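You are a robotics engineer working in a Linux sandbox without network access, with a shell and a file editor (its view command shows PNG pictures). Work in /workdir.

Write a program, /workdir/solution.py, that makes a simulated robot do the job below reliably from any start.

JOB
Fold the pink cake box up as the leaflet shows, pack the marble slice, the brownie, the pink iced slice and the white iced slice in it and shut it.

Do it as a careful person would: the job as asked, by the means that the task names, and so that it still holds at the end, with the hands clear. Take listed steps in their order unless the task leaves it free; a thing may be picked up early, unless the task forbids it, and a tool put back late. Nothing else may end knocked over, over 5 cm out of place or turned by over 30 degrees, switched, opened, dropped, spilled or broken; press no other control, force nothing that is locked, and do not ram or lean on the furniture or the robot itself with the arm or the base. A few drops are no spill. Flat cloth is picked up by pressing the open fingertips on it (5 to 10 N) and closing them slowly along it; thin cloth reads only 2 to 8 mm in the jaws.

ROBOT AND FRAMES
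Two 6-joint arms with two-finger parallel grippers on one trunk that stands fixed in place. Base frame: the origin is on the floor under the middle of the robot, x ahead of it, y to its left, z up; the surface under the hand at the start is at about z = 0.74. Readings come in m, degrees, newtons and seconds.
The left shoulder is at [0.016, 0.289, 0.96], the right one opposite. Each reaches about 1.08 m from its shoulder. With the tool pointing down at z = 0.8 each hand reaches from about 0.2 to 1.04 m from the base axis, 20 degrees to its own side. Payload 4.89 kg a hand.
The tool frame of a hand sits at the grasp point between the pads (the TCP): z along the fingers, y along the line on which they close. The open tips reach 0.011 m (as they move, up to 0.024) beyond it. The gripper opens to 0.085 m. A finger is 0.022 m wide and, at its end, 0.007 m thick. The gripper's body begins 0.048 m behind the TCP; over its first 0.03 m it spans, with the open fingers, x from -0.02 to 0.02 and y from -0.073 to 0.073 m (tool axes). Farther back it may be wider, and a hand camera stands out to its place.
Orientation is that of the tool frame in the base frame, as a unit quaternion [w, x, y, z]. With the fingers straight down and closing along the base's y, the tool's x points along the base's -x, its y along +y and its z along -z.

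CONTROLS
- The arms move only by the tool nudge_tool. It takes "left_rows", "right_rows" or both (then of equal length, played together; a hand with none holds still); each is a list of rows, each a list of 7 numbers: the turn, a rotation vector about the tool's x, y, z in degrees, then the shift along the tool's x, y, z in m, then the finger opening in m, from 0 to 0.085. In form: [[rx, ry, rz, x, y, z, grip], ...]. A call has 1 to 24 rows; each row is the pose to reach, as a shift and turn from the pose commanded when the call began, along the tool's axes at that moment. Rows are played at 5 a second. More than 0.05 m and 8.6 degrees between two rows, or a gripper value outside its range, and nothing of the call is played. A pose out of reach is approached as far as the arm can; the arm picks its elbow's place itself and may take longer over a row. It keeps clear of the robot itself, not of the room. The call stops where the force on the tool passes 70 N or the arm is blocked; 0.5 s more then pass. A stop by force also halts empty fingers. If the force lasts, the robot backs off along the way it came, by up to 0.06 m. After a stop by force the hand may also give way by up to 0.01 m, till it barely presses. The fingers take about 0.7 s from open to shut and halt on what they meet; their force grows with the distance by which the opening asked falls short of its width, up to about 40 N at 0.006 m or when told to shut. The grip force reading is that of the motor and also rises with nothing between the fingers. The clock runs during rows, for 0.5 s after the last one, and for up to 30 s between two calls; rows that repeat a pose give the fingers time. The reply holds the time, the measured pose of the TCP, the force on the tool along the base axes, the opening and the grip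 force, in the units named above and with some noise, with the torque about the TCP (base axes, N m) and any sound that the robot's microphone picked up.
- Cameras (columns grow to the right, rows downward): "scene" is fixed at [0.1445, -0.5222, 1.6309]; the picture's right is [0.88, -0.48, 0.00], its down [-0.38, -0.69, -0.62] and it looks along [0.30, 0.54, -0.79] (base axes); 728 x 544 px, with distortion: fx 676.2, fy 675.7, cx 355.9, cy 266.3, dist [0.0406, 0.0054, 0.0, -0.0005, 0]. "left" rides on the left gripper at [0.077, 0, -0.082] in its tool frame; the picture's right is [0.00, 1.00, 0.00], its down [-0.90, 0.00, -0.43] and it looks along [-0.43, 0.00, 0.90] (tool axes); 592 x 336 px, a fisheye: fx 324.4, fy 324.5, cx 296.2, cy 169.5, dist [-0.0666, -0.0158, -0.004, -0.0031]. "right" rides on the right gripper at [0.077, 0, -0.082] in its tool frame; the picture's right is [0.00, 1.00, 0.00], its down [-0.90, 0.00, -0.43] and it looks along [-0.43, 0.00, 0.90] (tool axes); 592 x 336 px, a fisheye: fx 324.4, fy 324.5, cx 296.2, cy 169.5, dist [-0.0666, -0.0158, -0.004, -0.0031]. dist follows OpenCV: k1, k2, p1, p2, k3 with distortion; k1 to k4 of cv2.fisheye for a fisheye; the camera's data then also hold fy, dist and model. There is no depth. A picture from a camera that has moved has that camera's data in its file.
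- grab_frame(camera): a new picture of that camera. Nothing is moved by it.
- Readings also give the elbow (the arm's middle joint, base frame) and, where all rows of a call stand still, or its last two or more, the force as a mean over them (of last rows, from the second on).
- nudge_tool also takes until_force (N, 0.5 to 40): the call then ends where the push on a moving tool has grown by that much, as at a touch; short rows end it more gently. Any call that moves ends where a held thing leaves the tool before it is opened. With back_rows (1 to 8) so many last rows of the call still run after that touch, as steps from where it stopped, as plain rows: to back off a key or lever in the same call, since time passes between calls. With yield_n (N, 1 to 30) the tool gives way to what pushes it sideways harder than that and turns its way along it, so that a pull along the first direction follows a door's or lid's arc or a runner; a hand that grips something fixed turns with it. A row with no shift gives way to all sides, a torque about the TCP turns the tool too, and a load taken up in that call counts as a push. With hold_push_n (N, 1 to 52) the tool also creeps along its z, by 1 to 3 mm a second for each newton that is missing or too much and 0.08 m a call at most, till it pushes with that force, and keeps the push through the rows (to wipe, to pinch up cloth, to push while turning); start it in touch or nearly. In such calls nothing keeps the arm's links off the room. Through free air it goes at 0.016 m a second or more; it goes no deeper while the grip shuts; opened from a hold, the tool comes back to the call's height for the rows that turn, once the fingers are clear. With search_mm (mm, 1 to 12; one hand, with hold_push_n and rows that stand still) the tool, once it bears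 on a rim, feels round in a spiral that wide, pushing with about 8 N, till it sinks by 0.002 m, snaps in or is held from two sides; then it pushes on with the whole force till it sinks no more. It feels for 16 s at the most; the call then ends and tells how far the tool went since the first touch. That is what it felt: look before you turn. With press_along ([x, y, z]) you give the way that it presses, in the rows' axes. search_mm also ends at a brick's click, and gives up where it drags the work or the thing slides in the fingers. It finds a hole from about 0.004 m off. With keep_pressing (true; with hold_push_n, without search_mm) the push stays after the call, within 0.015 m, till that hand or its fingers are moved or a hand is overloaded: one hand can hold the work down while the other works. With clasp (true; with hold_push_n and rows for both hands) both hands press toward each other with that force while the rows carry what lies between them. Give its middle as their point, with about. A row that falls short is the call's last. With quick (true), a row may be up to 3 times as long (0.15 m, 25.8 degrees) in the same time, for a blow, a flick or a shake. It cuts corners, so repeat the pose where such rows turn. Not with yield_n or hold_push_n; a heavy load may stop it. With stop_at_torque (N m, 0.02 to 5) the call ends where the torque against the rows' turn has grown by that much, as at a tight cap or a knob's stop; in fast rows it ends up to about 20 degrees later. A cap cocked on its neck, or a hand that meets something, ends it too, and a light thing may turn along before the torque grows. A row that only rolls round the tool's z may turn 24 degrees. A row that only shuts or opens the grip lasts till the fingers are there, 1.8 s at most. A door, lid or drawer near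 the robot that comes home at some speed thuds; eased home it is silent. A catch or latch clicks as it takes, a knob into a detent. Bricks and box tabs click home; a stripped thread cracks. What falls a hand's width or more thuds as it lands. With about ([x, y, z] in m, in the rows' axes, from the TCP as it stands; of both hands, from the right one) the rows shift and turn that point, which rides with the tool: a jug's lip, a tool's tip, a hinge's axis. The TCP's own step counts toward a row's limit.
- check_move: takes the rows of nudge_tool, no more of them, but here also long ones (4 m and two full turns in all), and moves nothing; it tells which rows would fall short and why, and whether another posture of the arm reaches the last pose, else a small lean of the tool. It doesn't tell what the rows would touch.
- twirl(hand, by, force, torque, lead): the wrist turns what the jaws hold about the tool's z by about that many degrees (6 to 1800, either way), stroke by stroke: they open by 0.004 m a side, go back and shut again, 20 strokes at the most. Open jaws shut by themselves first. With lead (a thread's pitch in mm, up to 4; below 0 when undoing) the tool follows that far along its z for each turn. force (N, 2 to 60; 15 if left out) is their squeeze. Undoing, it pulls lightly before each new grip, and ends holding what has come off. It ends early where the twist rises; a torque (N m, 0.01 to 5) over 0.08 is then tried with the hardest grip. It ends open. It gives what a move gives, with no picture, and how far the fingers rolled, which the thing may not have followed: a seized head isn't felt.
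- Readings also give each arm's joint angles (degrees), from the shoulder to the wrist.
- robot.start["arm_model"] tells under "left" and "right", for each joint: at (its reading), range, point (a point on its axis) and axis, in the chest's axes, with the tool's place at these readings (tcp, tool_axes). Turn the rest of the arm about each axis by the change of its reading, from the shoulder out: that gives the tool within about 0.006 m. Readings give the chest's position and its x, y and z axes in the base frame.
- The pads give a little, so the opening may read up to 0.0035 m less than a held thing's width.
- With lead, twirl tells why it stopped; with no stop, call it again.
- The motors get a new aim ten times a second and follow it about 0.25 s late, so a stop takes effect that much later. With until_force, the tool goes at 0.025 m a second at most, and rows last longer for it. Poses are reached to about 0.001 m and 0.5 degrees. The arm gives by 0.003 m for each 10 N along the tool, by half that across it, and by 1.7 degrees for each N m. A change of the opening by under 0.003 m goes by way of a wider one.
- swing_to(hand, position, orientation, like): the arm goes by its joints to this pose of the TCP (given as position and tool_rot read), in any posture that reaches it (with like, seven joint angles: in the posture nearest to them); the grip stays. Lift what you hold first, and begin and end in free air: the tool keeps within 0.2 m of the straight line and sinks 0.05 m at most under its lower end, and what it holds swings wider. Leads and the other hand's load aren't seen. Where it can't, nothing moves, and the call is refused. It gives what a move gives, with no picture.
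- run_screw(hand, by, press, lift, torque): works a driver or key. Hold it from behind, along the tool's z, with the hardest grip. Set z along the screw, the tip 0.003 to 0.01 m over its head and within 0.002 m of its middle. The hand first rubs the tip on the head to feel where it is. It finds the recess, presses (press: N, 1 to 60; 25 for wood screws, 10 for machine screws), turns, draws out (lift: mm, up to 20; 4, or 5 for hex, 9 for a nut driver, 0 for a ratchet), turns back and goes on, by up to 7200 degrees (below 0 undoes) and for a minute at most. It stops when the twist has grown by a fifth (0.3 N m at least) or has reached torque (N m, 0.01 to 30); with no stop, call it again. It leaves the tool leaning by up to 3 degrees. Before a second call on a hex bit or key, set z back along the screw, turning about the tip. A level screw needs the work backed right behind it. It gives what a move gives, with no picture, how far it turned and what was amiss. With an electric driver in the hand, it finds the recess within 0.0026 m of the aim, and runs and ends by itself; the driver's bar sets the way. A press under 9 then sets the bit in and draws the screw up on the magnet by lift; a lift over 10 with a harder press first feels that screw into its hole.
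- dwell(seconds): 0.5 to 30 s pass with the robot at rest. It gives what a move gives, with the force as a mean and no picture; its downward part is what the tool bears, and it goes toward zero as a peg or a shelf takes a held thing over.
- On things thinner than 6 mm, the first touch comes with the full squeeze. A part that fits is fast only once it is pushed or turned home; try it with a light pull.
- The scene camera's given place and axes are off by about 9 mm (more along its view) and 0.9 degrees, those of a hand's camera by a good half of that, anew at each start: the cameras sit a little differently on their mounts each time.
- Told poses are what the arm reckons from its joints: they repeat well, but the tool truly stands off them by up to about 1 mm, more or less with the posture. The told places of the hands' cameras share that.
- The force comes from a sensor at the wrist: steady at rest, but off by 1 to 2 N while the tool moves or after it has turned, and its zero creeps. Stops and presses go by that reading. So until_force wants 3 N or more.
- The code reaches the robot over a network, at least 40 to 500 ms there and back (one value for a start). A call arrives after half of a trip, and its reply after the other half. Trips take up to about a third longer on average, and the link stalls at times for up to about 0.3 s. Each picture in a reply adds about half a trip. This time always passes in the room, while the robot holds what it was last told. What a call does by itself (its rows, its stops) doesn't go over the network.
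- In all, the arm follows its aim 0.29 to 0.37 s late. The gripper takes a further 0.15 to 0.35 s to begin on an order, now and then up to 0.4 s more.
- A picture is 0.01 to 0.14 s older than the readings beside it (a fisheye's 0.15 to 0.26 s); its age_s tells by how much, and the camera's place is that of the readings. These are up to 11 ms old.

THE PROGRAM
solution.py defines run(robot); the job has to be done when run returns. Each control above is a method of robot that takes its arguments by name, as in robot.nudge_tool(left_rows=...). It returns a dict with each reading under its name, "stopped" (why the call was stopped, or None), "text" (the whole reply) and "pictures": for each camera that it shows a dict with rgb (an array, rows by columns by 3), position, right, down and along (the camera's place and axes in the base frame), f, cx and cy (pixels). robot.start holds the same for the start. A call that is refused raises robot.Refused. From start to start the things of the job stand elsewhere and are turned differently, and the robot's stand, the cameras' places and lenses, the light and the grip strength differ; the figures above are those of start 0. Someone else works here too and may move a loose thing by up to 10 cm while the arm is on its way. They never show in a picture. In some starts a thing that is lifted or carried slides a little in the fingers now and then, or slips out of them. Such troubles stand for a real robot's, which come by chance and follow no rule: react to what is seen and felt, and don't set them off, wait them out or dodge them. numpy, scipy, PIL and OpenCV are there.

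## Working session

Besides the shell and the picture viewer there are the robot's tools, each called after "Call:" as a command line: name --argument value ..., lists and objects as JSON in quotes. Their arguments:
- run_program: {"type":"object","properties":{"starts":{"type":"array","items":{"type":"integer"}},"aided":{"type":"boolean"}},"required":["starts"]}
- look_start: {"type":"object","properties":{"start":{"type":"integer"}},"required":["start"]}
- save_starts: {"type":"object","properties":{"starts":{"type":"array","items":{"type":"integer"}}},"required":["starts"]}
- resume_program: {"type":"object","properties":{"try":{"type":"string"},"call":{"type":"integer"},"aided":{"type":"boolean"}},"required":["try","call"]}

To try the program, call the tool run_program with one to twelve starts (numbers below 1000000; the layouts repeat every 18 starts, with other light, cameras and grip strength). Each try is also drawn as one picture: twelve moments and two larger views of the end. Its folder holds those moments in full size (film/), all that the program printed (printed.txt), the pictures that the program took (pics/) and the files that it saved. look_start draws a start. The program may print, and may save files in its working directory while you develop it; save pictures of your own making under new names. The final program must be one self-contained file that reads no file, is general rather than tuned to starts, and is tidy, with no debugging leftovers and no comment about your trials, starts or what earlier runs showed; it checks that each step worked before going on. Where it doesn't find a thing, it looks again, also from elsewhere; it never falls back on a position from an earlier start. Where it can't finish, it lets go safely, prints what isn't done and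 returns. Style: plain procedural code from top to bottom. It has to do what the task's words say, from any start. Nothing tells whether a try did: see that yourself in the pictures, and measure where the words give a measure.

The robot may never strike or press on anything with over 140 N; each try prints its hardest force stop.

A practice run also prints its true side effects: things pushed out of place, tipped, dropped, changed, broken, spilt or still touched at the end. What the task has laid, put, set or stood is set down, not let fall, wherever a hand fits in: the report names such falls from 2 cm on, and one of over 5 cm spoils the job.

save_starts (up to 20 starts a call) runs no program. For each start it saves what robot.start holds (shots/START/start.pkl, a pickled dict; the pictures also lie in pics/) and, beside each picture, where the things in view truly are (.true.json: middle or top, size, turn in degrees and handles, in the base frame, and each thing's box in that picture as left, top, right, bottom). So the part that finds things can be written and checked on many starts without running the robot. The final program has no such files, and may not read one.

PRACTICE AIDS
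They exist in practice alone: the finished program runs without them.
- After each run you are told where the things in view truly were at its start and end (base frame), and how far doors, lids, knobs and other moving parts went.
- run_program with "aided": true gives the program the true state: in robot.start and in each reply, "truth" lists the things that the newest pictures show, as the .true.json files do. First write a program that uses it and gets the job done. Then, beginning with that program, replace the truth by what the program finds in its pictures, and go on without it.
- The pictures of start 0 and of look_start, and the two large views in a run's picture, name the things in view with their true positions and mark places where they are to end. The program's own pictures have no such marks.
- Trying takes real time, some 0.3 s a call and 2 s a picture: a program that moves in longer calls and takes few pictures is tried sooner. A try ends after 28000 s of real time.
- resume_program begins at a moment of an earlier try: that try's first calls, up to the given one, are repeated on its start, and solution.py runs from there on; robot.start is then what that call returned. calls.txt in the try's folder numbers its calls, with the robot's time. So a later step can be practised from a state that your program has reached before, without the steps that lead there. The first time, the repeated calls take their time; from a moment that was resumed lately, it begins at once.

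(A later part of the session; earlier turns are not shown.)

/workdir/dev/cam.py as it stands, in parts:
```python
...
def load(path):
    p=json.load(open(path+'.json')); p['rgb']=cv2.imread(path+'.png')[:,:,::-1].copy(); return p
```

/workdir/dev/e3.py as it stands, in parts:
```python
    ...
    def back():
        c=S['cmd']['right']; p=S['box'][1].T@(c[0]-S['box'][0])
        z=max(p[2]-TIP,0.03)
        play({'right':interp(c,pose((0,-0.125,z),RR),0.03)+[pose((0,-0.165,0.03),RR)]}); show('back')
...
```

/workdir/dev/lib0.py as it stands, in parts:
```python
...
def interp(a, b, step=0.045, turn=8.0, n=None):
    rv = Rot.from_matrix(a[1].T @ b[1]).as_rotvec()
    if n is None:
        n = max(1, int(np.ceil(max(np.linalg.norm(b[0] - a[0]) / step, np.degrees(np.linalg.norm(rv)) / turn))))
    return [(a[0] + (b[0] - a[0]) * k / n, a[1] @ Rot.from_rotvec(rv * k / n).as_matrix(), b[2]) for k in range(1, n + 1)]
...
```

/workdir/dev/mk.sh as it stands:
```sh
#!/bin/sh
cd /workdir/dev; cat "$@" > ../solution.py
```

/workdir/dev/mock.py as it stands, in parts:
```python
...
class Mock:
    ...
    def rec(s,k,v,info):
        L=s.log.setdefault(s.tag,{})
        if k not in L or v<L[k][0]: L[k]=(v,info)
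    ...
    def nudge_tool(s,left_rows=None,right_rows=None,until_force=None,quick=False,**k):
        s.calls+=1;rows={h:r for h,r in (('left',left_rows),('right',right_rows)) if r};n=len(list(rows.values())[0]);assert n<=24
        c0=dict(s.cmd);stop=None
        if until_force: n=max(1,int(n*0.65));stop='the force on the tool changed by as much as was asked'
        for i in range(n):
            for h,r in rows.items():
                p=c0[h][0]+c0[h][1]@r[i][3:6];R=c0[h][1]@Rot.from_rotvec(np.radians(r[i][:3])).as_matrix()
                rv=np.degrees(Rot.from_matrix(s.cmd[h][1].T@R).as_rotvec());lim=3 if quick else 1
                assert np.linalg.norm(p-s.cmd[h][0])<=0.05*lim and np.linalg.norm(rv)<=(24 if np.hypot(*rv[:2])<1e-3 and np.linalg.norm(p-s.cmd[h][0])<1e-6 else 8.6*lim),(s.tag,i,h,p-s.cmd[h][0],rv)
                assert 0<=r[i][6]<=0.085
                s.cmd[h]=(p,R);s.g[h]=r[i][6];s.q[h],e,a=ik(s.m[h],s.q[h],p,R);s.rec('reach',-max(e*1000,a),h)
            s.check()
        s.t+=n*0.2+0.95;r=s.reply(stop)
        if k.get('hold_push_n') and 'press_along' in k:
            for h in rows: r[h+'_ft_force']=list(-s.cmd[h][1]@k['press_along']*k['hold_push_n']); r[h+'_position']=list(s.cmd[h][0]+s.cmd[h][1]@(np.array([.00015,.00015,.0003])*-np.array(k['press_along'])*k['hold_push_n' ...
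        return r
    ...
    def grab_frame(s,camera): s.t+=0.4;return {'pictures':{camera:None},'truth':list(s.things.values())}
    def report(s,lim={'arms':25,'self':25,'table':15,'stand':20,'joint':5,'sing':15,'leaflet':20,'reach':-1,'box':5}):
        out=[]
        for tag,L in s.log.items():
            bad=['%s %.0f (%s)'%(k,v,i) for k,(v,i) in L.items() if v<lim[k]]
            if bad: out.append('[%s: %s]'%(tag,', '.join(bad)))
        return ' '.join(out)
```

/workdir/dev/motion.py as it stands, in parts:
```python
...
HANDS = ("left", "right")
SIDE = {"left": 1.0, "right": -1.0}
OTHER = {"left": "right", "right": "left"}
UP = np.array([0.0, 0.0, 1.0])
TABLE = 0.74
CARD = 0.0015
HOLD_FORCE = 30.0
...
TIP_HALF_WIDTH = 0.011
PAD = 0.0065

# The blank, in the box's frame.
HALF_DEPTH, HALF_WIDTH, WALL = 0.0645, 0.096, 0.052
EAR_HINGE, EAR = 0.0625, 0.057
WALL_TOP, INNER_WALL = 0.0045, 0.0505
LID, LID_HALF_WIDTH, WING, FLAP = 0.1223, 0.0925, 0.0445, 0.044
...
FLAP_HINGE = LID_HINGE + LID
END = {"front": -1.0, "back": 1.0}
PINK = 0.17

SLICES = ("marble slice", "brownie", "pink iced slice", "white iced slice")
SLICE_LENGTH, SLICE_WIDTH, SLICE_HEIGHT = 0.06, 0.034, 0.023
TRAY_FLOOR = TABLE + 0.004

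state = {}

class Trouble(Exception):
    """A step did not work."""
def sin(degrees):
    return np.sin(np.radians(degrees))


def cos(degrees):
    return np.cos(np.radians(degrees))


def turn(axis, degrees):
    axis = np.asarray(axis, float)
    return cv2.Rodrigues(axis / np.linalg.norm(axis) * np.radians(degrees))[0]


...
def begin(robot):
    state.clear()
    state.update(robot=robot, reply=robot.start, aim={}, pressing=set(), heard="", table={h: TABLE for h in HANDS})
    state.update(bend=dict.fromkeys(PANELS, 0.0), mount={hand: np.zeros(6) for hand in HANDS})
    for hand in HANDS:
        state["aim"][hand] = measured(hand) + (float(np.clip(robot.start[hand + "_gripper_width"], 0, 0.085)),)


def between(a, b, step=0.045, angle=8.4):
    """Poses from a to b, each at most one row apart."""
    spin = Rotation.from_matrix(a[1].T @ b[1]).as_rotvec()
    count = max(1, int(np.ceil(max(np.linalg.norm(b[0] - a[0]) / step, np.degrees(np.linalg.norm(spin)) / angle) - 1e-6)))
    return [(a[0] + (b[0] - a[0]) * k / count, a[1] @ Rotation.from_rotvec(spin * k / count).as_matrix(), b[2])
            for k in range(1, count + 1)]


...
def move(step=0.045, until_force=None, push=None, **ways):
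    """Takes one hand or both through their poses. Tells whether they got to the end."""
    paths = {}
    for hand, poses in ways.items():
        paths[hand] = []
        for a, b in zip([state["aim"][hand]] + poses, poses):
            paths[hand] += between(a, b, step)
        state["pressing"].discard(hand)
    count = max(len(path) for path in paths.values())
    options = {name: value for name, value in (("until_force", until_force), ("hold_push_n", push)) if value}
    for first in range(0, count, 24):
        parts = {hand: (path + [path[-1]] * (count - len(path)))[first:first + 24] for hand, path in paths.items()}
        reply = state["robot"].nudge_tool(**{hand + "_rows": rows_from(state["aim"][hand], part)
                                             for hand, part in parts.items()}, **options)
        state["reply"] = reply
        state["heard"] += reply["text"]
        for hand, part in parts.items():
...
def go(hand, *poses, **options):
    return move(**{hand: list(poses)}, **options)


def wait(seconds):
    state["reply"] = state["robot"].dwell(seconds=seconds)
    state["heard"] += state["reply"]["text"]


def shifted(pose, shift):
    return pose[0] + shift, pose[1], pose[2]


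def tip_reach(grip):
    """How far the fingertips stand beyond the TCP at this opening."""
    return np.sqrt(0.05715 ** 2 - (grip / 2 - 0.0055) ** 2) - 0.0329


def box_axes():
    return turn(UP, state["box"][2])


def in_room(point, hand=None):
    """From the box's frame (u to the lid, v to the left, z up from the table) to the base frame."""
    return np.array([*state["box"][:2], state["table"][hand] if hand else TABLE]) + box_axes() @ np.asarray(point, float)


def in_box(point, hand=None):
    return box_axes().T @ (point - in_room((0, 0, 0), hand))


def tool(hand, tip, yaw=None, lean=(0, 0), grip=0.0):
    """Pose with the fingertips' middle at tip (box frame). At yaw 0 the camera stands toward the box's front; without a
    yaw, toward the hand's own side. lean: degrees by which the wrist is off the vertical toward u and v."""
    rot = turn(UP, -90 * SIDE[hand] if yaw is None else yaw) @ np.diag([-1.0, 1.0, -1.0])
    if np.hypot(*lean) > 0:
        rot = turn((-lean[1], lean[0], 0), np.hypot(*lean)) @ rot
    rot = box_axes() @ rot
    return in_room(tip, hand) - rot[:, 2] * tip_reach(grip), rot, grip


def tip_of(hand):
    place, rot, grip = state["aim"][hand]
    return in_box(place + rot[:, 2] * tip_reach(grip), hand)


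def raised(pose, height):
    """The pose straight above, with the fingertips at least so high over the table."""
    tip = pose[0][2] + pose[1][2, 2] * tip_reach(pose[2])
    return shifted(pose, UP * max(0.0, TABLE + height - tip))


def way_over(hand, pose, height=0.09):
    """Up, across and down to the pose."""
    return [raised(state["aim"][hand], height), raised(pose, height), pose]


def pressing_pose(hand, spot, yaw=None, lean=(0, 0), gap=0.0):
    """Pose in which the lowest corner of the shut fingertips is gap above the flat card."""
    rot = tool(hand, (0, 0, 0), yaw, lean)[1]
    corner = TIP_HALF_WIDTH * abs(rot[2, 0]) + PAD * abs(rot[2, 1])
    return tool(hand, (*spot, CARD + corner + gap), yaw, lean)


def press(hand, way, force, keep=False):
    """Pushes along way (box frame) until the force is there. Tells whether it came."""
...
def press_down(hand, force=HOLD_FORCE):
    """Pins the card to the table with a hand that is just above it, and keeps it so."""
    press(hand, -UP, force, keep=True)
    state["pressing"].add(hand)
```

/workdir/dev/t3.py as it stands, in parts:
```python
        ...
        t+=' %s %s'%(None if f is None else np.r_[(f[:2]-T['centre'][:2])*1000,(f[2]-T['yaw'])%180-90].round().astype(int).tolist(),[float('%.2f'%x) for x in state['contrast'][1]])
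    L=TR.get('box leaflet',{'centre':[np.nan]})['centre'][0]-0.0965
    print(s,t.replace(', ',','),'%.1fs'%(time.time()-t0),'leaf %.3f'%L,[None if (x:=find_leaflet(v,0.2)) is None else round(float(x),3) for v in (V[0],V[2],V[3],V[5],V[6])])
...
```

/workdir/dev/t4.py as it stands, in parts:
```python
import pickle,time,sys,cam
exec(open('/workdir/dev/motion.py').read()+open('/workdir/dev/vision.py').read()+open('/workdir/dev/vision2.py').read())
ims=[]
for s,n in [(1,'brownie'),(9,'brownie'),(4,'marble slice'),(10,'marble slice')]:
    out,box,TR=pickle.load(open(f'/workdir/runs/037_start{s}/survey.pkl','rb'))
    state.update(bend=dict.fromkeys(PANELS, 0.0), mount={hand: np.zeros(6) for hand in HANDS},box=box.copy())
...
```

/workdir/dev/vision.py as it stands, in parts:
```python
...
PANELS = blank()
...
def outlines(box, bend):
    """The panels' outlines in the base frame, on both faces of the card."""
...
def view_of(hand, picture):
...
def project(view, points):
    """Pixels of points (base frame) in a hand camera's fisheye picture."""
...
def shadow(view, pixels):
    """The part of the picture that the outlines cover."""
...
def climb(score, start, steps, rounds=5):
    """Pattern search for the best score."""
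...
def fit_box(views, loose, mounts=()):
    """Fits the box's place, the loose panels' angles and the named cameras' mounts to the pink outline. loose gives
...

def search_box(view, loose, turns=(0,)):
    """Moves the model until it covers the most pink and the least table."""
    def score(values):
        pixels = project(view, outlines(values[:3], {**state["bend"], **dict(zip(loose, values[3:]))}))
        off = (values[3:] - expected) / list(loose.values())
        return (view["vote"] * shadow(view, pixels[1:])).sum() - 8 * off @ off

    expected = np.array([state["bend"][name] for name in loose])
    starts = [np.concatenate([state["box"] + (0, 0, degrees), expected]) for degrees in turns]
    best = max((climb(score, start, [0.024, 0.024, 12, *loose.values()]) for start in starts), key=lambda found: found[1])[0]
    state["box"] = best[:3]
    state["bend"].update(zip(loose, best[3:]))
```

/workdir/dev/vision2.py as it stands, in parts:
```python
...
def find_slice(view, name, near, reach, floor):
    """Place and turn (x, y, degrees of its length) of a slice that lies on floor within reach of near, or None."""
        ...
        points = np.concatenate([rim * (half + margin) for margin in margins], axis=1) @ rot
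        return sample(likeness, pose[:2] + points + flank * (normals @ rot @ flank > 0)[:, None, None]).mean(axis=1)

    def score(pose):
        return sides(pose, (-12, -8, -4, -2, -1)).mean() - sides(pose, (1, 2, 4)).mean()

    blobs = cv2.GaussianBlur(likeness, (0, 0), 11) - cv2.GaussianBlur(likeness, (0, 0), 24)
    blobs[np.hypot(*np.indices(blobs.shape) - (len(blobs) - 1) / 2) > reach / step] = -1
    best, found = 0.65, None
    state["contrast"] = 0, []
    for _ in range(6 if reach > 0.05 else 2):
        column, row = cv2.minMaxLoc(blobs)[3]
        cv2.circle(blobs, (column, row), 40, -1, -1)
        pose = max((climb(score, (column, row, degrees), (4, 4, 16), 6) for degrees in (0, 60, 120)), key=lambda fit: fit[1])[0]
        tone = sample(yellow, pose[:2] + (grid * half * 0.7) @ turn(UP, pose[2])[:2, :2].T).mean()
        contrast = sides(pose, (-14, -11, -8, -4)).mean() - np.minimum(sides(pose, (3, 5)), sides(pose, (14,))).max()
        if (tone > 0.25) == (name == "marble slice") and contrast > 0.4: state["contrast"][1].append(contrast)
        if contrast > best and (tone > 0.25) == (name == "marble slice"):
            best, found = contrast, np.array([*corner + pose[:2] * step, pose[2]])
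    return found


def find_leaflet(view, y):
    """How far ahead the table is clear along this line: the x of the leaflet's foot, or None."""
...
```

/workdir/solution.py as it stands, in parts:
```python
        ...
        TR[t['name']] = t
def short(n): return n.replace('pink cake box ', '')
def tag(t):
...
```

```bash
cd /workdir/dev; mkdir -p old; cp *.py old/; python3 - <<'E'
import re
s=open('vision2.py').read()
s=re.sub(r'.*state\["(contrast|share)"\].*\n','',s)
s=s.replace("best, found = 0.65, None","best, found = 0.0, None")
s=s.replace('''        pose = max((climb(score, (column, row, degrees), (4, 4, 16), 6) for degrees in (0, 60, 120)), key=lambda fit: fit[1])[0]
''','''        pose, value = max((climb(score, (column, row, degrees), (4, 4, 16), 6) for degrees in (0, 60, 120)), key=lambda fit: fit[1])
''')
s=s.replace('''        if contrast > best and (tone > 0.25) == (name == "marble slice"):
            best, found = contrast, np''','''        if contrast > 0.65 and contrast + value > best and (tone > 0.25) == (name == "marble slice"):
            best, found = contrast + value, np''')
open('vision2.py','w').write(s)
E
cat > look.py <<'E'


def picture(hand):
    return view_of(hand, state["robot"].grab_frame(camera=hand)["pictures"][hand])


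def look_from(**ways):
    """Takes the hands along their ways, lets them settle and gives their cameras' views."""
    move(**ways)
    wait(0.5)
    return [picture(hand) for hand in ways]


def watching(hand, aside=0.0):
    """Pose from which the hand's camera sees the whole box."""
    return tool(hand, (0.05, SIDE[hand] * (0.1 + aside), 0.25), None, (0, SIDE[hand] * (11 + 100 * aside)), OPEN)


def match_box(views, unsure=(), turns=(0,)):
    """Brings the model up to date, both from where it was and from a wide search, and keeps the better. The panels
    named as unsure may stand at any angle. Tells whether the box was made out."""
    loose = {name: 4.0 for name, angle in state["bend"].items() if angle > 5 and name not in state["fixed"]}
    loose.update(dict.fromkeys(unsure, 30.0))
    box, bend, fits = state["box"], dict(state["bend"]), []
    for wide in (False, True):
        state["box"], state["bend"] = box, dict(bend)
        if wide:
            search_box(views, dict.fromkeys(unsure, 30.0), turns)
        fits.append((fit_box(views, loose), state["box"], state["bend"]))
    agreeing, found_box, found_bend = max(fits, key=lambda fit: fit[0])
    seen = agreeing > 45 * len(views)
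    state["box"], state["bend"] = (found_box, found_bend) if seen else (box, bend)
    return seen


def inspect(expected=None):
    """Both hands rise and look at the box. expected: the angles that the last step should have given its panels."""
    state["bend"].update(expected or {})
    for aside in (0.0, 0.1, 0.05):
        views = look_from(**{hand: way_over(hand, watching(hand, aside), 0.2) for hand in HANDS})
        if match_box(views, expected or (), (0,) if aside == 0 else (0, -40, 40)):
            return
    raise Trouble("the box is out of sight")


def box_stayed(hand):
    """Looks with a watching hand whether the box is still where it was."""
    before, bend = state["box"], dict(state["bend"])
    state["fixed"], fixed = set(PANELS), state["fixed"]
    seen = match_box([picture(hand)])
    stayed = seen and np.linalg.norm((state["box"] - before) / (0.004, 0.004, 2.5)) < 1
    state.update(bend=bend, fixed=fixed, box=before if stayed else state["box"])
    return stayed


def find_blank():
    for x, y in ((0.5, 0.24), (0.45, 0.08), (0.55, 0.38), (0.62, 0.15)):
        views = look_from(left=[room_pose("left", x, y, 0.3)], right=[room_pose("right", 0.45, -0.26, 0.28)])
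        state["box"] = np.array([x - 0.06, y - 0.06, 0.0])
        if match_box(views[:1], turns=range(0, 360, 40)):
            return
    raise Trouble("the blank was not found")


def calibrate():
    """Learns how the hand cameras sit on their mounts, from views of the flat blank with the hands turned three ways."""
    views = []
    for u, height, yaw in ((0.0, 0.17, 0), (0.11, 0.17, 160), (0.05, 0.27, 90)):
        x, y, _ = in_room((u, 0, 0))
        views += look_from(**{hand: [room_pose(hand, x, y + SIDE[hand] * 0.11, height, -SIDE[hand] * yaw)] for hand in HANDS})
    match_box(views)
    if fit_box(views, {}, HANDS) < 60 * len(views):
        raise Trouble("the blank's outline was not made out")
    return views
E
python3 - <<'E'
s=open('vision.py').read()
s=s.replace('''def search_box(view, loose, turns=(0,)):''','''def search_box(views, loose, turns):''')
s=s.replace('''        pixels = project(view, outlines(values[:3], {**state["bend"], **dict(zip(loose, values[3:]))}))
        off = (values[3:] - expected) / list(loose.values())
        return (view["vote"] * shadow(view, pixels[1:])).sum() - 8 * off @ off
''','''        points = outlines(values[:3], {**state["bend"], **dict(zip(loose, values[3:]))})[1:]
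        off = (values[3:] - expected) / list(loose.values())
        return sum((view["vote"] * shadow(view, project(view, points))).sum() for view in views) - 8 * off @ off
''')
open('vision.py','w').write(s)
s=open('motion.py').read()
s=s.replace("PAD = 0.0065\n","PAD = 0.0065\nOPEN = 0.085\n")
s=s.replace('state.update(robot=robot, reply=robot.start, aim={}, pressing=set(), heard="", table={h: TABLE for h in HANDS})','state.update(robot=robot, reply=robot.start, aim={}, heard="", box=np.zeros(3), fixed=set())')
s=s.replace('        state["pressing"].discard(hand)\n','').replace('    state["pressing"].add(hand)\n','')
s=s.replace('def in_room(point, hand=None):','def in_room(point):').replace('state["table"][hand] if hand else TABLE','TABLE')
s=s.replace('def in_box(point, hand=None):','def in_box(point):').replace('in_room((0, 0, 0), hand)','in_room((0, 0, 0))').replace('in_room(tip, hand)','in_room(tip)').replace('tip_reach(grip), hand)','tip_reach(grip))')
s=s.replace('''def tip_of(hand):''','''def room_pose(hand, x, y, height, yaw=None, grip=OPEN):
    """Like tool, with the fingers straight down, but in the base frame."""
    yaw = -90 * SIDE[hand] if yaw is None else yaw
    return tool(hand, in_box(np.array([x, y, TABLE + height])), yaw - state["box"][2], grip=grip)


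def gripping(pose, grip):
    return pose[0], pose[1], grip


def tip_of(hand):''')
s=s.replace('''    return [raised(state["aim"][hand], height), raised(pose, height), pose]''','''    return [raised(state["aim"][hand], height), raised(pose, height), pose]''')
s=s.replace('''    """Poses from a to b, each at most one row apart."""''','''    """Poses from a to b, each at most one row apart."""''')
open('motion.py','w').write(s)
E
cat > fold.py <<'E'


def hold(hand, place, force=HOLD_FORCE):
    """Pins the box to the table at place(), while the other hand watches that the box has not been moved."""
    for _ in range(4):
        pose = place()
        go(hand, *way_over(hand, raised(pose, 0.09), 0.2 if state["bend"]["back wall"] > 15 else 0.09))
        if box_stayed(OTHER[hand]):
            go(hand, shifted(pose, UP * 0.012), pose)
            press_down(hand, force)
            if box_stayed(OTHER[hand]):
                return
        inspect()
    raise Trouble("the box could not be held")


def hold_flat(hand, spot, lean):
    hold(hand, lambda: pressing_pose(hand, spot, None, lean, 0.001))


def on_wall_top(hand, u, lean):
    return shifted(pressing_pose(hand, (u, SIDE[hand] * 0.05), None, lean), UP * (WALL + 0.003))


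def slide_blank(goal):
    """Both hands press on the flat blank and carry it along the table."""
    spots = {"left": (0.185, 0.112), "right": (-0.015, -0.12)}
    move(**{hand: way_over(hand, pressing_pose(hand, spots[hand], gap=0.002), 0.1) for hand in HANDS})
    move(push=14, **{hand: [state["aim"][hand]] * 5 for hand in HANDS})
    start, ways = state["box"], {hand: [] for hand in HANDS}
    steps = int(np.clip((np.hypot(*(goal - start)[:2]) + abs(goal[2] - start[2]) * 0.003) / 0.006, 1, 24))
    for k in range(1, steps + 1):
        state["box"] = start + (goal - start) * k / steps
        for hand in HANDS:
            place, rot, grip = pressing_pose(hand, spots[hand])
            ways[hand].append((np.array([*place[:2], state["aim"][hand][0][2]]), rot, grip))
    move(push=14, **ways)


def peel(hand, hinge, out, length, yaw=None):
    """Raises a flat panel by friction: the fingertip is pushed against its edge and follows the edge's arc."""
    hinge, out = np.array([*hinge, 0.0]), np.array([*out, 0.0])
    lean = -out[:2] * 1.5
    beside = hinge + out * (length + TIP_HALF_WIDTH + 0.005)
    go(hand, *way_over(hand, tool(hand, beside + UP * 0.003, yaw, lean)))
    go(hand, tool(hand, beside - UP * 0.003, yaw, lean), step=0.001, until_force=3.5)
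    go(hand, shifted(state["aim"][hand], -UP * 0.0003))
    press(hand, -out, 10)
    start, radius = state["aim"][hand], length - 0.0035
    go(hand, *[shifted(start, box_axes() @ (out * radius * (cos(a) - 1) + UP * radius * sin(a)))
               for a in (3, 7, 12, 20, 28, 36, 45)])
    clear = hinge + out * (length + TIP_HALF_WIDTH + 0.0085)
    go(hand, tool(hand, clear + UP * 0.032, yaw), tool(hand, clear + UP * 0.004, yaw))


def crease(hand, name, hinge, out, length, angle, seconds, yaw=None):
    """Pushes a panel over to angle with the fingers' narrow side, holds it there and lets it back."""
    def at(a):
        if a <= 90:
            reach, height = length * cos(a), max(0.004, length * sin(a) - 0.012 + 0.005 * a / 90)
        else:
            reach, height = (length - 0.007) * cos(a), (length - 0.007) * sin(a) + 0.002 * sin(a - 90)
        return tool(hand, (*np.array(hinge) + np.array(out) * (reach + TIP_HALF_WIDTH), height), yaw)

    start = max(15, state["bend"][name] - 25)
    if start > 15:
        go(hand, *way_over(hand, at(start)))
    else:
        peel(hand, hinge, out, length, yaw)
    go(hand, *[at(a) for a in np.linspace(start, angle, int((angle - start) / 11) + 2)])
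    wait(seconds)
    go(hand, *[at(a) for a in np.linspace(angle, 70, 5)[1:]], raised(at(60), length + 0.023))


def fold_side(hand, extra):
    s = SIDE[hand]
    hold_flat(OTHER[hand], (0, -s * 0.04), (0, -s * 25))
    crease(hand, hand + " side", (0, s * HALF_WIDTH), (0, s), WALL, 142 + extra, 6)


def fold_ear(hand, end, angle, seconds):
    """Swings an ear in, past its place, and lets it back. end: 1 at the back, -1 at the front. The finger slides up on
    the way, which keeps the ear's tip off the floor."""
    s = SIDE[hand]

    def at(a, height=None):
        height = height or np.interp(a, (30, 105), (0.022, 0.036))
        hinge = np.array([end * EAR_HINGE, s * (HALF_WIDTH + np.interp(a, (90, 150), (0.003, 0.009))), height])
        along, outer = np.array([end * cos(a), -s * sin(a), 0]), np.array([end * sin(a), s * cos(a), 0])
        radius = np.interp(a, (0, 90, 150), (0.048, 0.036, 0.038))
        return tool(hand, hinge + along * radius + outer * (TIP_HALF_WIDTH * abs(cos(a)) + 0.016 * abs(sin(a))))

    go(hand, *way_over(hand, at(-18), 0.08), *[at(a) for a in (*np.linspace(0, 75, 6), *np.linspace(90, angle, 5))])
    wait(seconds)
    go(hand, *[at(a, 0.037) for a in np.linspace(angle, 60, 7)[1:]], raised(at(60, 0.037), 0.08))


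def fold_ears(hand, extra):
    s = SIDE[hand]
    hold_flat(OTHER[hand], (0, -s * 0.04), (0, -s * 25))
    for name, angle, seconds in (("front", 154, 1), ("back", 163, 3)):
        if not in_place(f"{hand} {name} ear"):
            fold_ear(hand, END[name], angle + extra / 2, seconds + extra / 4)
    outside, upright = (tool(hand, (0, s * (HALF_WIDTH + TIP_HALF_WIDTH + gap), 0.036)) for gap in (0.03, 0.002))
    go(hand, *way_over(hand, outside, 0.08), upright, upright, outside)


def roll_front(hand):
    """Raises the front wall by its inner wall, rolls that over the ears and pinches the two together."""
    def way(angle):
        return np.array([-cos(angle), 0, sin(angle)])

    def on_inner_wall(wall, bend, distance):
        return (np.array([-HALF_DEPTH, 0, CARD / 2]) + way(wall) * WALL + way(wall + bend / 2) * WALL_TOP
                + way(wall + bend) * distance + way(wall + bend - 90) * CARD / 2)

    def leading_finger(spot, normal, spin, lean, grip):
        """The finger that is to go inside stands over spot, with its nearest corner in the plane there."""
        axes = box_axes().T @ tool(hand, spot, 180 - spin, (lean, 0))[1]
        stand_off = TIP_HALF_WIDTH * abs(axes[:, 0] @ normal) + PAD / 2 * abs(axes[:, 1] @ normal)
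        return tool(hand, spot + normal * stand_off + axes[:, 1] * (grip + PAD) / 2, 180 - spin, (lean, 0), grip)

    def on_edge(wall, bend):
        edge = on_inner_wall(wall, bend, INNER_WALL)
        return leading_finger(np.array([edge[0], 0, max(0.002, edge[2] - 0.007)]), way(0), 0, 0, 0.05)

    def on_face(wall, bend, distance, spin=90, lean=0, grip=0.05):
        return leading_finger(on_inner_wall(wall, bend, distance), way(wall + bend - 90), spin, lean, grip)

    peel(hand, (-HALF_DEPTH - WALL - WALL_TOP / 2, 0.0), (-1, 0), INNER_WALL + WALL_TOP / 2, 180)
    go(hand, *[shifted(on_edge(0, 0), box_axes() @ way(0) * 0.008)] * 4)
    go(hand, *[on_edge(*a) for a in ((0, 5), (0, 17), (1, 28), (4, 39), (9, 49), (16, 58), (25, 65))])
    go(hand, *[on_face(*a) for a in ((32, 69, 0.041, 0), (40, 73, 0.038, 0), (47, 77, 0.037, 15))])
    go(hand, *[on_face(*a) for a in ((54, 80, 0.037, 45, -3), (61, 83, 0.037, 70, -6), (68, 86, 0.037, 90, -9))])
    go(hand, *[on_face(*a) for a in ((76, 89, 0.037, 90, -12), (83, 93, 0.037, 90, -12))])
    go(hand, *[on_face(*a) for a in ((86, 100, 0.037, 90, -12), (87, 107, 0.037, 90, -9, 0.044))])
    for bend, lean, grip in ((120, -5, 0.037), (135, 0, 0.030), (150, 0, 0.0225), (165, 0, 0.0145)):
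        go(hand, *[on_face(89, bend, 0.034 + PAD / 2 * cos(bend - 90), 90, lean, grip)] * 2)
    go(hand, *[tool(hand, (-HALF_DEPTH + WALL_TOP / 2, 0, 0.018))] * 4)


def fold_front(extra):
    """The right hand rolls the front wall up; the left then presses on its top till the tabs click into their slots."""
    hold_flat("left", (0.042, 0), (32, 0))
    roll_front("right")
    pinch, top = state["aim"]["right"], shifted(on_wall_top("left", -HALF_DEPTH + WALL_TOP / 2, (0, 28)), UP * 0.003)
    go("left", raised(state["aim"]["left"], 0.07), tool("left", (0.02, 0.06, 0.08), None, (10, 25)), shifted(top, UP * 0.015), top)
    go("right", *[gripping(pinch, 0.01)] * 3)
    press_down("left", 48)
    state["heard"] = ""
    for _ in range(3):
        go("right", *[pinch] * 3)
        go("right", *[gripping(pinch, 0.03)] * 3)
        if "click" in state["heard"]:
            break
    go("left", raised(state["aim"]["left"], 0.08), tool("left", (0, 0.17, 0.11)))


def fold_wing(hand, extra):
    s = SIDE[hand]
    hold_flat(OTHER[hand], (0.165, -s * 0.035), (0, -s * 25))
    crease(hand, hand + " wing", (0.196, s * LID_HALF_WIDTH), (0, s), WING, 162 + extra / 2, 5 + extra / 2)


def fold_flap(extra):
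    """The flap is creased only lightly: its spring against the front wall keeps the lid shut."""
    hold_flat("left", (0.165, 0.035), (0, 25))
    crease("right", "flap", (FLAP_HINGE, -0.03), (1, 0), FLAP, 124 + extra, 2, 0)


def raise_back(extra):
    """Takes the right wing and swings the back wall up by it."""
    def swung(pose, degrees):
        pivot, rot = in_room((HALF_DEPTH, 0, CARD / 2)), turn(box_axes()[:, 1], -degrees)
        return pivot + rot @ (pose[0] - pivot), rot @ pose[1], pose[2]

    hold("left", lambda: on_wall_top("left", -HALF_DEPTH + WALL_TOP / 2 - 0.002, (-15, 22)))
    wing, start = state["bend"]["right wing"], state["bend"]["back wall"]
    rot = box_axes() @ turn((1, 0, 0), 90 - wing) @ turn((0, 1, 0), 25) @ np.diag([1.0, -1.0, -1.0])
    spot = (0.183, -LID_HALF_WIDTH - 0.02 * cos(wing), CARD / 2 + 0.02 * sin(wing))
    pinch = (in_room(spot) - rot[:, 2] * tip_reach(0), rot, 0.0)
    arc = [swung(pinch, a) for a in np.linspace(start, 90, 13)]
    ready, last = gripping(arc[0], 0.026), gripping(arc[7], 0.026)
    go("right", *way_over("right", shifted(ready, -ready[1][:, 2] * 0.045)), ready, *[arc[0]] * 4)
    go("right", *arc[1:])
    wait(5 + extra)
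    go("right", *arc[11:6:-1], *[last] * 4)
    go("right", shifted(last, -last[1][:, 2] * 0.05))


def shut_lid(extra):
    """The right hand pins the front wall. The left pushes the lid up from behind, hooks the flap in with one finger while
    the other bears on the lid, and presses the lid home."""
    def way(slope):
        return np.array([cos(slope), 0, sin(slope)])

    def corner(back, lid):
        return np.array([HALF_DEPTH, 0.03, CARD / 2]) + way(back) * WALL + way(back + lid) * LID

    def behind(back):
        return tool("left", corner(back, 0) + (TIP_HALF_WIDTH + 0.001, 0, -0.012), 0)

    def on_lid(back, lid, distance, lean, spin=90, grip=0.0):
        """The rear fingertip's foremost edge touches the lid so far below the flap's crease."""
        normal = way(back + lid - 90)
        spot = corner(back, lid) - way(back + lid) * distance + normal * CARD / 2
        if grip:
            return tool("left", spot + way(180 - lean) * grip / 2, None, (lean, 0), grip)
        edge, tilt = TIP_HALF_WIDTH * cos(spin) + PAD * sin(spin), 180 - back - lid - lean
        return tool("left", spot + (normal * abs(sin(tilt)) - way(back + lid) * cos(tilt)) * edge, -spin, (lean, 0))

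    def tucking(back, lid, flap, grip=0.048, distance=0.024):
        rear = np.sqrt(grip ** 2 - (distance * sin(flap)) ** 2) - distance * cos(flap)
        return on_lid(back, lid, rear, 180 - back - lid - np.degrees(np.arcsin(distance * sin(flap) / grip)), 90, grip)

    hold("right", lambda: tool("right", (-HALF_DEPTH - 0.0055, -0.045, WALL + CARD + 0.002), 0, (-22, -12)), 20)
    start = min(state["bend"]["back wall"], 60) - 12
    go("left", *way_over("left", behind(start), 0.22))
    go("left", *[behind(back) for back in np.linspace(start, 90, 8)])
    go("left", *[on_lid(90, lid, 0.012, lid * 0.8, 0) for lid in (9, 18, 27, 36, 43, 50)])
    go("left", *[on_lid(90, 50, 0.012, 40, spin) for spin in (30, 60, 90)])
    go("left", *[on_lid(90, 50, 0.028, 38, 90, 0.048)] * 3)
    go("left", *[tucking(*a) for a in ((89, 52, 55), (88, 54, 72), (87, 57, 85))], step=0.01)
    go("left", *[tucking(*a) for a in ((86, 61, 96), (86, 65, 102), (86, 70, 102))], step=0.01)
    go("left", tucking(86, 78, 101), step=0.006)
    go("left", *[on_lid(87, 77, 0.046, lean, 90, 0.06) for lean in (-12, -6, 0, 6, 12)])
    go("left", *[on_lid(*a, 0.046, 15, 90, 0.06) for a in ((88, 82), (89, 87), (90, 92))], step=0.004)
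    wait(3)
    go("left", raised(state["aim"]["left"], 0.12))
E
cat > pack.py <<'E'


def grasping(place, height, grip=OPEN):
    """The right hand over a slice, to close along its length."""
    return room_pose("right", *place[:2], height, (place[2] + 180) % 180 + (180 if (place[2] + 180) % 180 < 0 else 0), grip)


def search_slice(name):
    """Looks for a slice where it was seen last, then all round."""
    x, y = state["tray"]
    for ahead, left in ((0, 0), (0, 0.14), (0, -0.14), (0.14, 0), (0, 0.28)):
        view, = look_from(right=way_over("right", room_pose("right", x + ahead, y + left - 0.03, 0.25), 0.2))
        place = find_slice(view, name, (x + ahead, y + left), 0.2, TRAY_FLOOR)
        if place is not None:
            return place
    raise Trouble(f"the {name} was not found")


def pick_slice(name):
    """Hovers over a slice till it is seen between the fingers, then takes it. Tells whether it is held."""
    place = state["slices"].get(name)
    for _ in range(6):
        if place is None:
            place = search_slice(name)
        view, = look_from(right=way_over("right", grasping(place, 0.075), 0.075))
        before, place = place, find_slice(view, name, place, 0.04, TRAY_FLOOR)
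        if place is not None and np.hypot(*(place - before)[:2]) < 0.01 and abs(sin(place[2] - before[2])) < 0.2:
            break
    else:
        raise Trouble(f"the {name} could not be made out from near")
    state["slices"].pop(name, None)
    low = grasping(place, TRAY_FLOOR - TABLE + GRIP_HEIGHT, 0.08)
    go("right", raised(low, 0.04))
    if go("right", low, step=0.006, until_force=6):
        go("right", *[grasping(place, TRAY_FLOOR - TABLE + GRIP_HEIGHT, SLICE_GRIP)] * 4)
    go("right", raised(state["aim"]["right"], 0.045), step=0.015)
    return holds_slice()


def holds_slice():
    return state["reply"]["right_grip_force"] > 4 and SLICE_GRIP < state["reply"]["right_gripper_width"] < SLICE_LENGTH + 0.004


def place_slice(v):
    """Carries the held slice over the wall and sets it down on the box's floor."""
    def over(height, across=v, grip=SLICE_GRIP):
        return tool("right", (0.003, across, height), grip=grip)

    go("right", over(0.045, -0.145), over(0.078, -0.135))
    for _ in range(3):
        if not go("right", over(0.078), step=0.03) or box_stayed("left"):
            break
    if holds_slice():
        go("right", over(CARD + GRIP_HEIGHT + 0.028), step=0.02)
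        go("right", over(CARD + GRIP_HEIGHT - 0.003), step=0.003, until_force=4)
        go("right", *[gripping(state["aim"]["right"], SLICE_LENGTH + 0.005)] * 3)
    go("right", raised(state["aim"]["right"], 0.09), step=0.02)


def lies_in_box(view, name, v):
    place = find_slice(view, name, in_room((0.003, v, 0)), 0.03, TABLE + CARD)
    return place is not None and (np.abs(in_box(np.array([*place[:2], 0]))[:2]) < (0.02, 0.067)).all()


def pack(name, v):
    for _ in range(4):
        if pick_slice(name):
            place_slice(v)
            view, = look_from(right=[tool("right", (0.003, v + 0.03, 0.12), grip=OPEN)])
            if lies_in_box(view, name, v):
                return
    raise Trouble(f"the {name} is not in the box")
E
cat > main.py <<'E'


def in_place(name):
    low, high = ANGLES[name.removeprefix("left ").removeprefix("right ")][1:]
    return low <= state["bend"][name] <= high


def fold(names, step, *arguments):
    """Does a folding step and looks whether its panels stand as they should; if not, again with more over-folding."""
    for extra in (0, 8, 16):
        step(*arguments, extra)
        inspect({name: ANGLES[name.removeprefix("left ").removeprefix("right ")][0] for name in names})
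        if all(in_place(name) for name in names):
            return
    raise Trouble("the " + " and ".join(name for name in names if not in_place(name)) + " did not stay in place")


def find_things():
    find_blank()
    for x, y in ((0.45, -0.26), (0.45, -0.38), (0.36, -0.2), (0.58, -0.2)):
        view, = look_from(right=[room_pose("right", x, y, 0.28)])
        places = {name: find_slice(view, name, (x, y + 0.05), 0.22, TRAY_FLOOR) for name in SLICES}
        state["slices"] = {name: place for name, place in places.items() if place is not None}
        if len(state["slices"]) >= 3:
            state["tray"] = np.mean(list(state["slices"].values()), axis=0)[:2]
            return
    raise Trouble("the slices were not found")


def make_room():
    """Slides the blank to lie square, wholly on the table and clear of the leaflet and the tray."""
    views = calibrate()
    y = max(np.clip(state["box"][1], 0.14, 0.22), state["tray"][1] + 0.335)
    feet = [foot for foot in (find_leaflet(view, y) for view in views) if foot]
    if not feet:
        raise Trouble("the leaflet's foot was not found")
    goal = np.array([np.median(feet) - FLAP_HINGE - FLAP - 0.05, y, 0.0])
    for _ in range(5):
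        if (np.abs(state["box"] - goal) < (0.012, 0.015, 4)).all():
            return
        slide_blank(goal)
        inspect()
    raise Trouble("the blank could not be slid clear")


def fold_box():
    for hand in HANDS:
        fold([hand + " side"], fold_side, hand)
    for hand in HANDS:
        fold([hand + " front ear", hand + " back ear"], fold_ears, hand)
    fold(["front wall", "wall top", "inner wall"], fold_front)
    for hand in HANDS:
        fold([hand + " wing"], fold_wing, hand)
    fold(["flap"], fold_flap)
    fold(["back wall"], raise_back)


def pack_box():
    move(left=[watching("left", 0.14)])
    for name, v in zip(SLICES, (0.06, 0.02, -0.02, -0.06)):
        pack(name, v)
    inspect()


def shut_box():
    for _ in range(3):
        shut_lid(0)
        inspect({"back wall": 88, "lid": 92, "flap": 87})
        if state["bend"]["back wall"] + state["bend"]["lid"] > 174 and state["bend"]["back wall"] > 82:
            return
    raise Trouble("the lid did not stay shut")


def run(robot):
    begin(robot)
    try:
        find_things()
        make_room()
        inspect()
        fold_box()
        pack_box()
        shut_box()
    except Trouble as trouble:
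        print("Not done:", trouble)
E
python3 - <<'E'
s=open('motion.py').read()
s=s.replace("TRAY_FLOOR = TABLE + 0.004\n","""TRAY_FLOOR = TABLE + 0.004
GRIP_HEIGHT, SLICE_GRIP = 0.009, 0.057
""")
s=s.replace("PINK = 0.17\n","""PINK = 0.17

# For each panel: the angle at which it comes to rest once folded, and the least and the most that will do.
ANGLES = {"side": (82, 74, 100), "front ear": (81, 68, 120), "back ear": (88, 78, 120), "front wall": (90, 84, 96),
          "wall top": (88, 0, 180), "inner wall": (91, 0, 180), "wing": (94, 89, 112), "flap": (67, 52, 90),
          "back wall": (45, 24, 100)}
""")
open('motion.py','w').write(s)
s=open('pack.py').read()
s=s.replace('(place[2] + 180) % 180 + (180 if (place[2] + 180) % 180 < 0 else 0)','(place[2] + 90) % 180')
open('pack.py','w').write(s)
E
cat > dbg.py <<'E'


import sys, pickle
MOCK = False
TR, CALLS, LOG = {}, [0], []
def ab(n):
    n = n.replace('pink cake box ', '').replace('lid wing', 'wing').replace('lid flap', 'flap')
    return ''.join(w[0] for w in n.split()) if ' ' in n else n
def log(*a):
    if not MOCK:
        with open('log.txt', 'a') as f: f.write(' '.join(str(x) for x in a).replace(', ', ',') + '\n')
def where():
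    f, names = sys._getframe(2), []
    while f:
        if f.f_code.co_name not in ('go', 'move', 'g', 'wait', 'run', 'real_run', 'press', 'picture', '<listcomp>', 'look_from', 'fold', 'fold_box', 'pack_box', 'wrapped') and f.f_globals is globals(): names.append(f.f_code.co_name)
        f = f.f_back
    return '/'.join(names[::-1][-2:])
LAST = {}
def truth_line(r, all_=False):
    s = ''
    for t in sorted(r.get('truth') or [], key=lambda t: t['name']):
        TR[t['name']] = t; n = t['name']
        if 'now' in t: v = '%.0f' % (t['now'] + 0.01)
        elif 'centre' in t and 'leaflet' not in n and 'crock' not in n:
            v = '%s/%.0f/t%.0f' % (np.round(in_box(np.array(t['centre'])) * 1000).astype(int).tolist(), (t['yaw'] + 180 - state['box'][2]) % 180 - 90, t['tilt'])
        else: continue
        key = v if 'now' in t else (tuple(t['centre']), t['yaw'], t['tilt'])
        if LAST.get(n, '0') != key: s += ' %s=%s' % ('box' if n == 'pink cake box' else ab(n), v)
        LAST[n] = key
    return s
class Wrap:
    def __init__(s, robot): s.robot = robot
    def __getattr__(s, k):
        f = getattr(s.robot, k)
        if k not in ('nudge_tool', 'dwell', 'grab_frame'): return f
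        def g(**a):
            CALLS[0] += 1; w = where()
            if MOCK: s.robot.tag = w
            r = f(**a)
            if MOCK: return r
            t = '%d %s' % (CALLS[0], w)
            if k == 'grab_frame': t += ' pic ' + a['camera']
            else:
                t += ' t%.0f%s' % (r['clock'], ' STOP(%s)' % r['stopped'][:28] if r['stopped'] else '')
                for h in HANDS:
                    F = box_axes().T @ np.array(r[h + '_ft_force'])
                    if h + '_rows' in a:
                        q = r[h + '_tool_rot']; R = Rotation.from_quat([*q[1:], q[0]]).as_matrix(); gw = r[h + '_gripper_width']
                        t += ' %s%s g%.1f' % (h[0].upper(), np.round(in_box(np.array(r[h + '_position']) + R[:, 2] * tip_reach(min(gw, 0.085))) * 1000, 1).tolist(), gw * 1000)
                        if r[h + '_grip_force'] > 3 and gw > 0.002: t += '/%.0fN' % r[h + '_grip_force']
                    if np.abs(F).max() > 2.5: t += ' F%s%s' % (h[0], np.round(F).astype(int).tolist())
                t += ''.join(' <%s>' % l[:70] for l in r['text'].split('\n') if l and not l.startswith(('clock', 'left', 'right', 'chest', 'truth', 'stops so far', 'stopped')) and 'as was asked' not in l)
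            log(t + ' |' + truth_line(r))
            return r
        return g
def traced(name, after):
    f = globals()[name]
    def wrapped(*a, **k):
        r = f(*a, **k); after(r, *a, **k); return r
    globals()[name] = wrapped
def after_match(r, views, unsure=(), turns=None):
    T = {ab(n): t['now'] for n, t in TR.items() if 'now' in t}
    e = np.round(in_box(np.array(TR['pink cake box']['centre']))[:2] * 1000, 1).tolist() if 'pink cake box' in TR else ''
    log('   MATCH', len(views), r, FITS[-2:], np.round(state['box'], 4).tolist(), 'true at', e, ' '.join('%s=%.0f(%s)' % (ab(n), a, '%.0f' % T[ab(n)] if ab(n) in T else '?') for n, a in state['bend'].items() if abs(a) > 1 or n in unsure) if len(views) > 1 else '')
def after_slice(r, view, name, near, reach, floor):
    T = TR.get(name)
    log('   SLICE', name, reach, None if r is None else np.round(r, 3).tolist(), 'err', np.round(np.r_[(r[:2] - T['centre'][:2]) * 1000, (r[2] - T['yaw']) % 180 - 90], 1).tolist() if T and r is not None else '')
def after_inspect(r, *a):
    if not MOCK:
        pickle.dump({k: v for k, v in state.items() if k not in ('robot', 'reply')}, open('state_%03d.pkl' % CALLS[0], 'wb')); log('   SAVED', CALLS[0])
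FITS = []
traced('fit_box', lambda r, *a: FITS.append(r)); traced('match_box', after_match); traced('find_slice', after_slice); traced('inspect', after_inspect)
real_run = run
def run(robot):
    real_run(Wrap(robot))
E
echo './mk.sh motion.py vision.py vision2.py look.py fold.py pack.py main.py "$@"' > b.sh; chmod +x b.sh; ./b.sh dbg.py
cat > mockrun.py <<'E'
import sys, mock, numpy as np
for s in map(int,sys.argv[1:]) if len(sys.argv)>1 else range(18):
    G={}; exec(open('/workdir/solution.py').read(),G); r=mock.Mock(s); G['MOCK']=True; st=G['state']; T=r.things
    b=T['pink cake box']; first=[1]
    import pickle,os
    f=f'/workdir/runs/037_start{s}/survey.pkl'
    if os.path.exists(f): T.update(pickle.load(open(f,'rb'))[2])
    foot={2:0.852,7:0.872,9:0.87}.get(s,b['centre'][0]+0.39)
    T.setdefault('box leaflet',{'centre':[foot+0.0965,b['centre'][1]+0.03,0.87],'yaw':-90})
    def match(views,unsure=(),turns=(0,)):
        if first: st['box']=np.array([*b['centre'][:2],b['yaw']+90]); first.clear()
        return True
    def fs(view,name,near,reach,floor):
        if floor<0.743: return np.array([*near[:2],0])
        t=T.get(name) or {'centre':[b['centre'][0]+0.05,b['centre'][1]-0.33],'yaw':20}
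        return np.array([*t['centre'][:2],t['yaw']+90])
    G.update(picture=lambda h:None,match_box=match,fit_box=lambda *a:9999,find_slice=fs,find_leaflet=lambda v,y:T['box leaflet']['centre'][0]-0.0965,holds_slice=lambda:True)
    G['run'](r); print(s,'t=%.0f calls=%d'%(r.t,r.calls),st['box'].round(3),r.report(),flush=True)
E
time python3 mockrun.py 0 3 4
```

```text
0 t=491 calls=221 [0.471 0.14  0.   ] [inspect: arms 23 (knob/link10.005)] [crease/peel: leaflet 20 (rightfinger1-0.005)] [fold_front/roll_front: arms 19 (link-1-0.005/link-10.005)] [fold_front: arms 2 (link-1-0.005/knob)] [fold_front/press_down: arms 3 (knob/knob)] [shut_box/shut_lid: arms 11 (link-1-0.005/link10.005)]
3 t=494 calls=221 [0.516 0.22  0.   ] [make_room/calibrate: reach -1 (left), joint 0 (left7)] [inspect: reach -605 (right), self -74 (right), joint 0 (right5)] [hold/press_down: reach -401 (right), self -72 (right), joint 0 (right4)] [crease/peel: reach -566 (right), table -242 (rightbody), joint 0 (right4)] [roll_front/peel: arms 25 (upper/body)] [fold_front/roll_front: arms 19 (link-1-0.005/link-10.005)] [fold_front: arms 2 (link-1-0.005/knob)] [fold_front/press_down: arms 3 (knob/knob)] [fold_flap/crease: reach -569 (right), joint 0 (right5)] [raise_back/hold: self -72 (right), joint 0 (right4)] [raise_back: reach -671 (right), self -72 (right), table -8 (rightw2), stand 4 (right), joint 0 (right4)] [: self -72 (right), joint 0 (right4)] [pack/pick_slice: reach -567 (right), self -74 (right), joint 0 (right4)] [pack/place_slice: reach -556 (right), self -74 (right), joint 0 (right4)] [pack: reach -567 (right), self -48 (right), joint 0 (right5)] [shut_lid/hold: reach -559 (right), self -72 (right), joint 0 (right4)] [shut_box/shut_lid: self 14 (right), joint 0 (right5)] [shut_box/inspect: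 reach -559 (right), self -72 (right), joint 0 (right5)]
4 t=489 calls=221 [0.422 0.216 0.   ] [inspect: arms 23 (knob/link10.005), self 6 (left), joint 3 (left4)] [hold/press_down: self -15 (left), joint 0 (left4)] [fold_ears/fold_ear: self 12 (left), joint 4 (left4)] [roll_front/peel: arms 1 (upper/body)] [fold_front/roll_front: arms 19 (link-1-0.005/link-10.005)] [fold_front: arms 2 (link-1-0.005/knob)] [fold_front/press_down: arms 3 (knob/knob)] [raise_back/hold: self -15 (left), joint 0 (left4)] [raise_back: self -15 (left), joint 0 (left4)] [shut_box/shut_lid: arms 11 (link-1-0.005/link10.005)]
real	0m17.802s
user	0m17.613s
sys	0m0.216s
```

```bash
cd /workdir/dev; python3 - <<'E'
s=open('look.py').read()
s=s.replace("(0.11, 0.17, 160)","(0.11, 0.17, 140)")
open('look.py','w').write(s)
s=open('main.py').read()
s=s.replace('''    y = max(np.clip(state["box"][1], 0.14, 0.22), state["tray"][1] + 0.335)
''','''    turned = next(iter(state["slices"].values()))[2]
    y = max(0.14, state["tray"][1] + TRAY_HALF_LENGTH * abs(sin(turned)) + TRAY_HALF_WIDTH * abs(cos(turned)) + 0.195)
''')
open('main.py','w').write(s)
s=open('motion.py').read()
s=s.replace("TRAY_FLOOR = TABLE + 0.004\n","TRAY_FLOOR, TRAY_HALF_LENGTH, TRAY_HALF_WIDTH = TABLE + 0.004, 0.105, 0.095\n")
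open('motion.py','w').write(s)
s=open('fold.py').read()
s=s.replace("(-15, 22)","(-4, 22)")
open('fold.py','w').write(s)
s=open('mock.py').read()
s=s.replace("s.rec('reach',-max(e*1000,a),h)","s.rec('reach',-max(e*1000,a),h)\n                if max(e*1000,a)>3 and not hasattr(s,'bad'): s.bad=1; print('FIRST',s.tag,s.calls,i,h,p.round(3),R[:,2].round(2),R[:,0].round(2),s.q[h].round())")
open('mock.py','w').write(s)
E
./b.sh dbg.py; python3 mockrun.py 3 4 | cut -c1-700
```

```text
FIRST crease/peel 129 11 right [0.814 0.123 0.854] [ 0.03  0.   -1.  ] [-1.    0.   -0.03] [28. 89.  0.  2. 73. 91. 28.]
3 t=492 calls=221 [0.516 0.153 0.   ] [inspect: reach -541 (right), arms 23 (knob/link10.005), self -74 (right), joint 0 (right4)] [hold/press_down: reach -283 (right), joint 0 (right2)] [crease/peel: reach -174 (right), table -44 (rightlink1-0.005), joint 0 (right4), leaflet 20 (rightknob)] [fold_front/roll_front: arms 19 (link-1-0.005/link-10.005)] [fold_front: arms 2 (link-1-0.005/knob)] [fold_front/press_down: arms 3 (knob/knob)] [fold_flap/crease: joint 4 (right4)] [raise_back: reach -514 (right), self -8 (right), table -167 (rightbody), stand 12 (right), joint 0 (right2)] [: self -72 (right), joint 0 (right4)] [pack/pick_slice: reach -535 (right), self -73 (right), joint 0 (right4)] [p
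4 t=486 calls=221 [0.422 0.173 0.   ] [inspect: arms 23 (knob/link10.005)] [roll_front/peel: arms 22 (upper/body)] [fold_front/roll_front: arms 19 (link-1-0.005/link-10.005)] [fold_front: arms 2 (link-1-0.005/knob)] [fold_front/press_down: arms 3 (knob/knob)] [shut_box/shut_lid: arms 11 (link-1-0.005/link10.005)]
```

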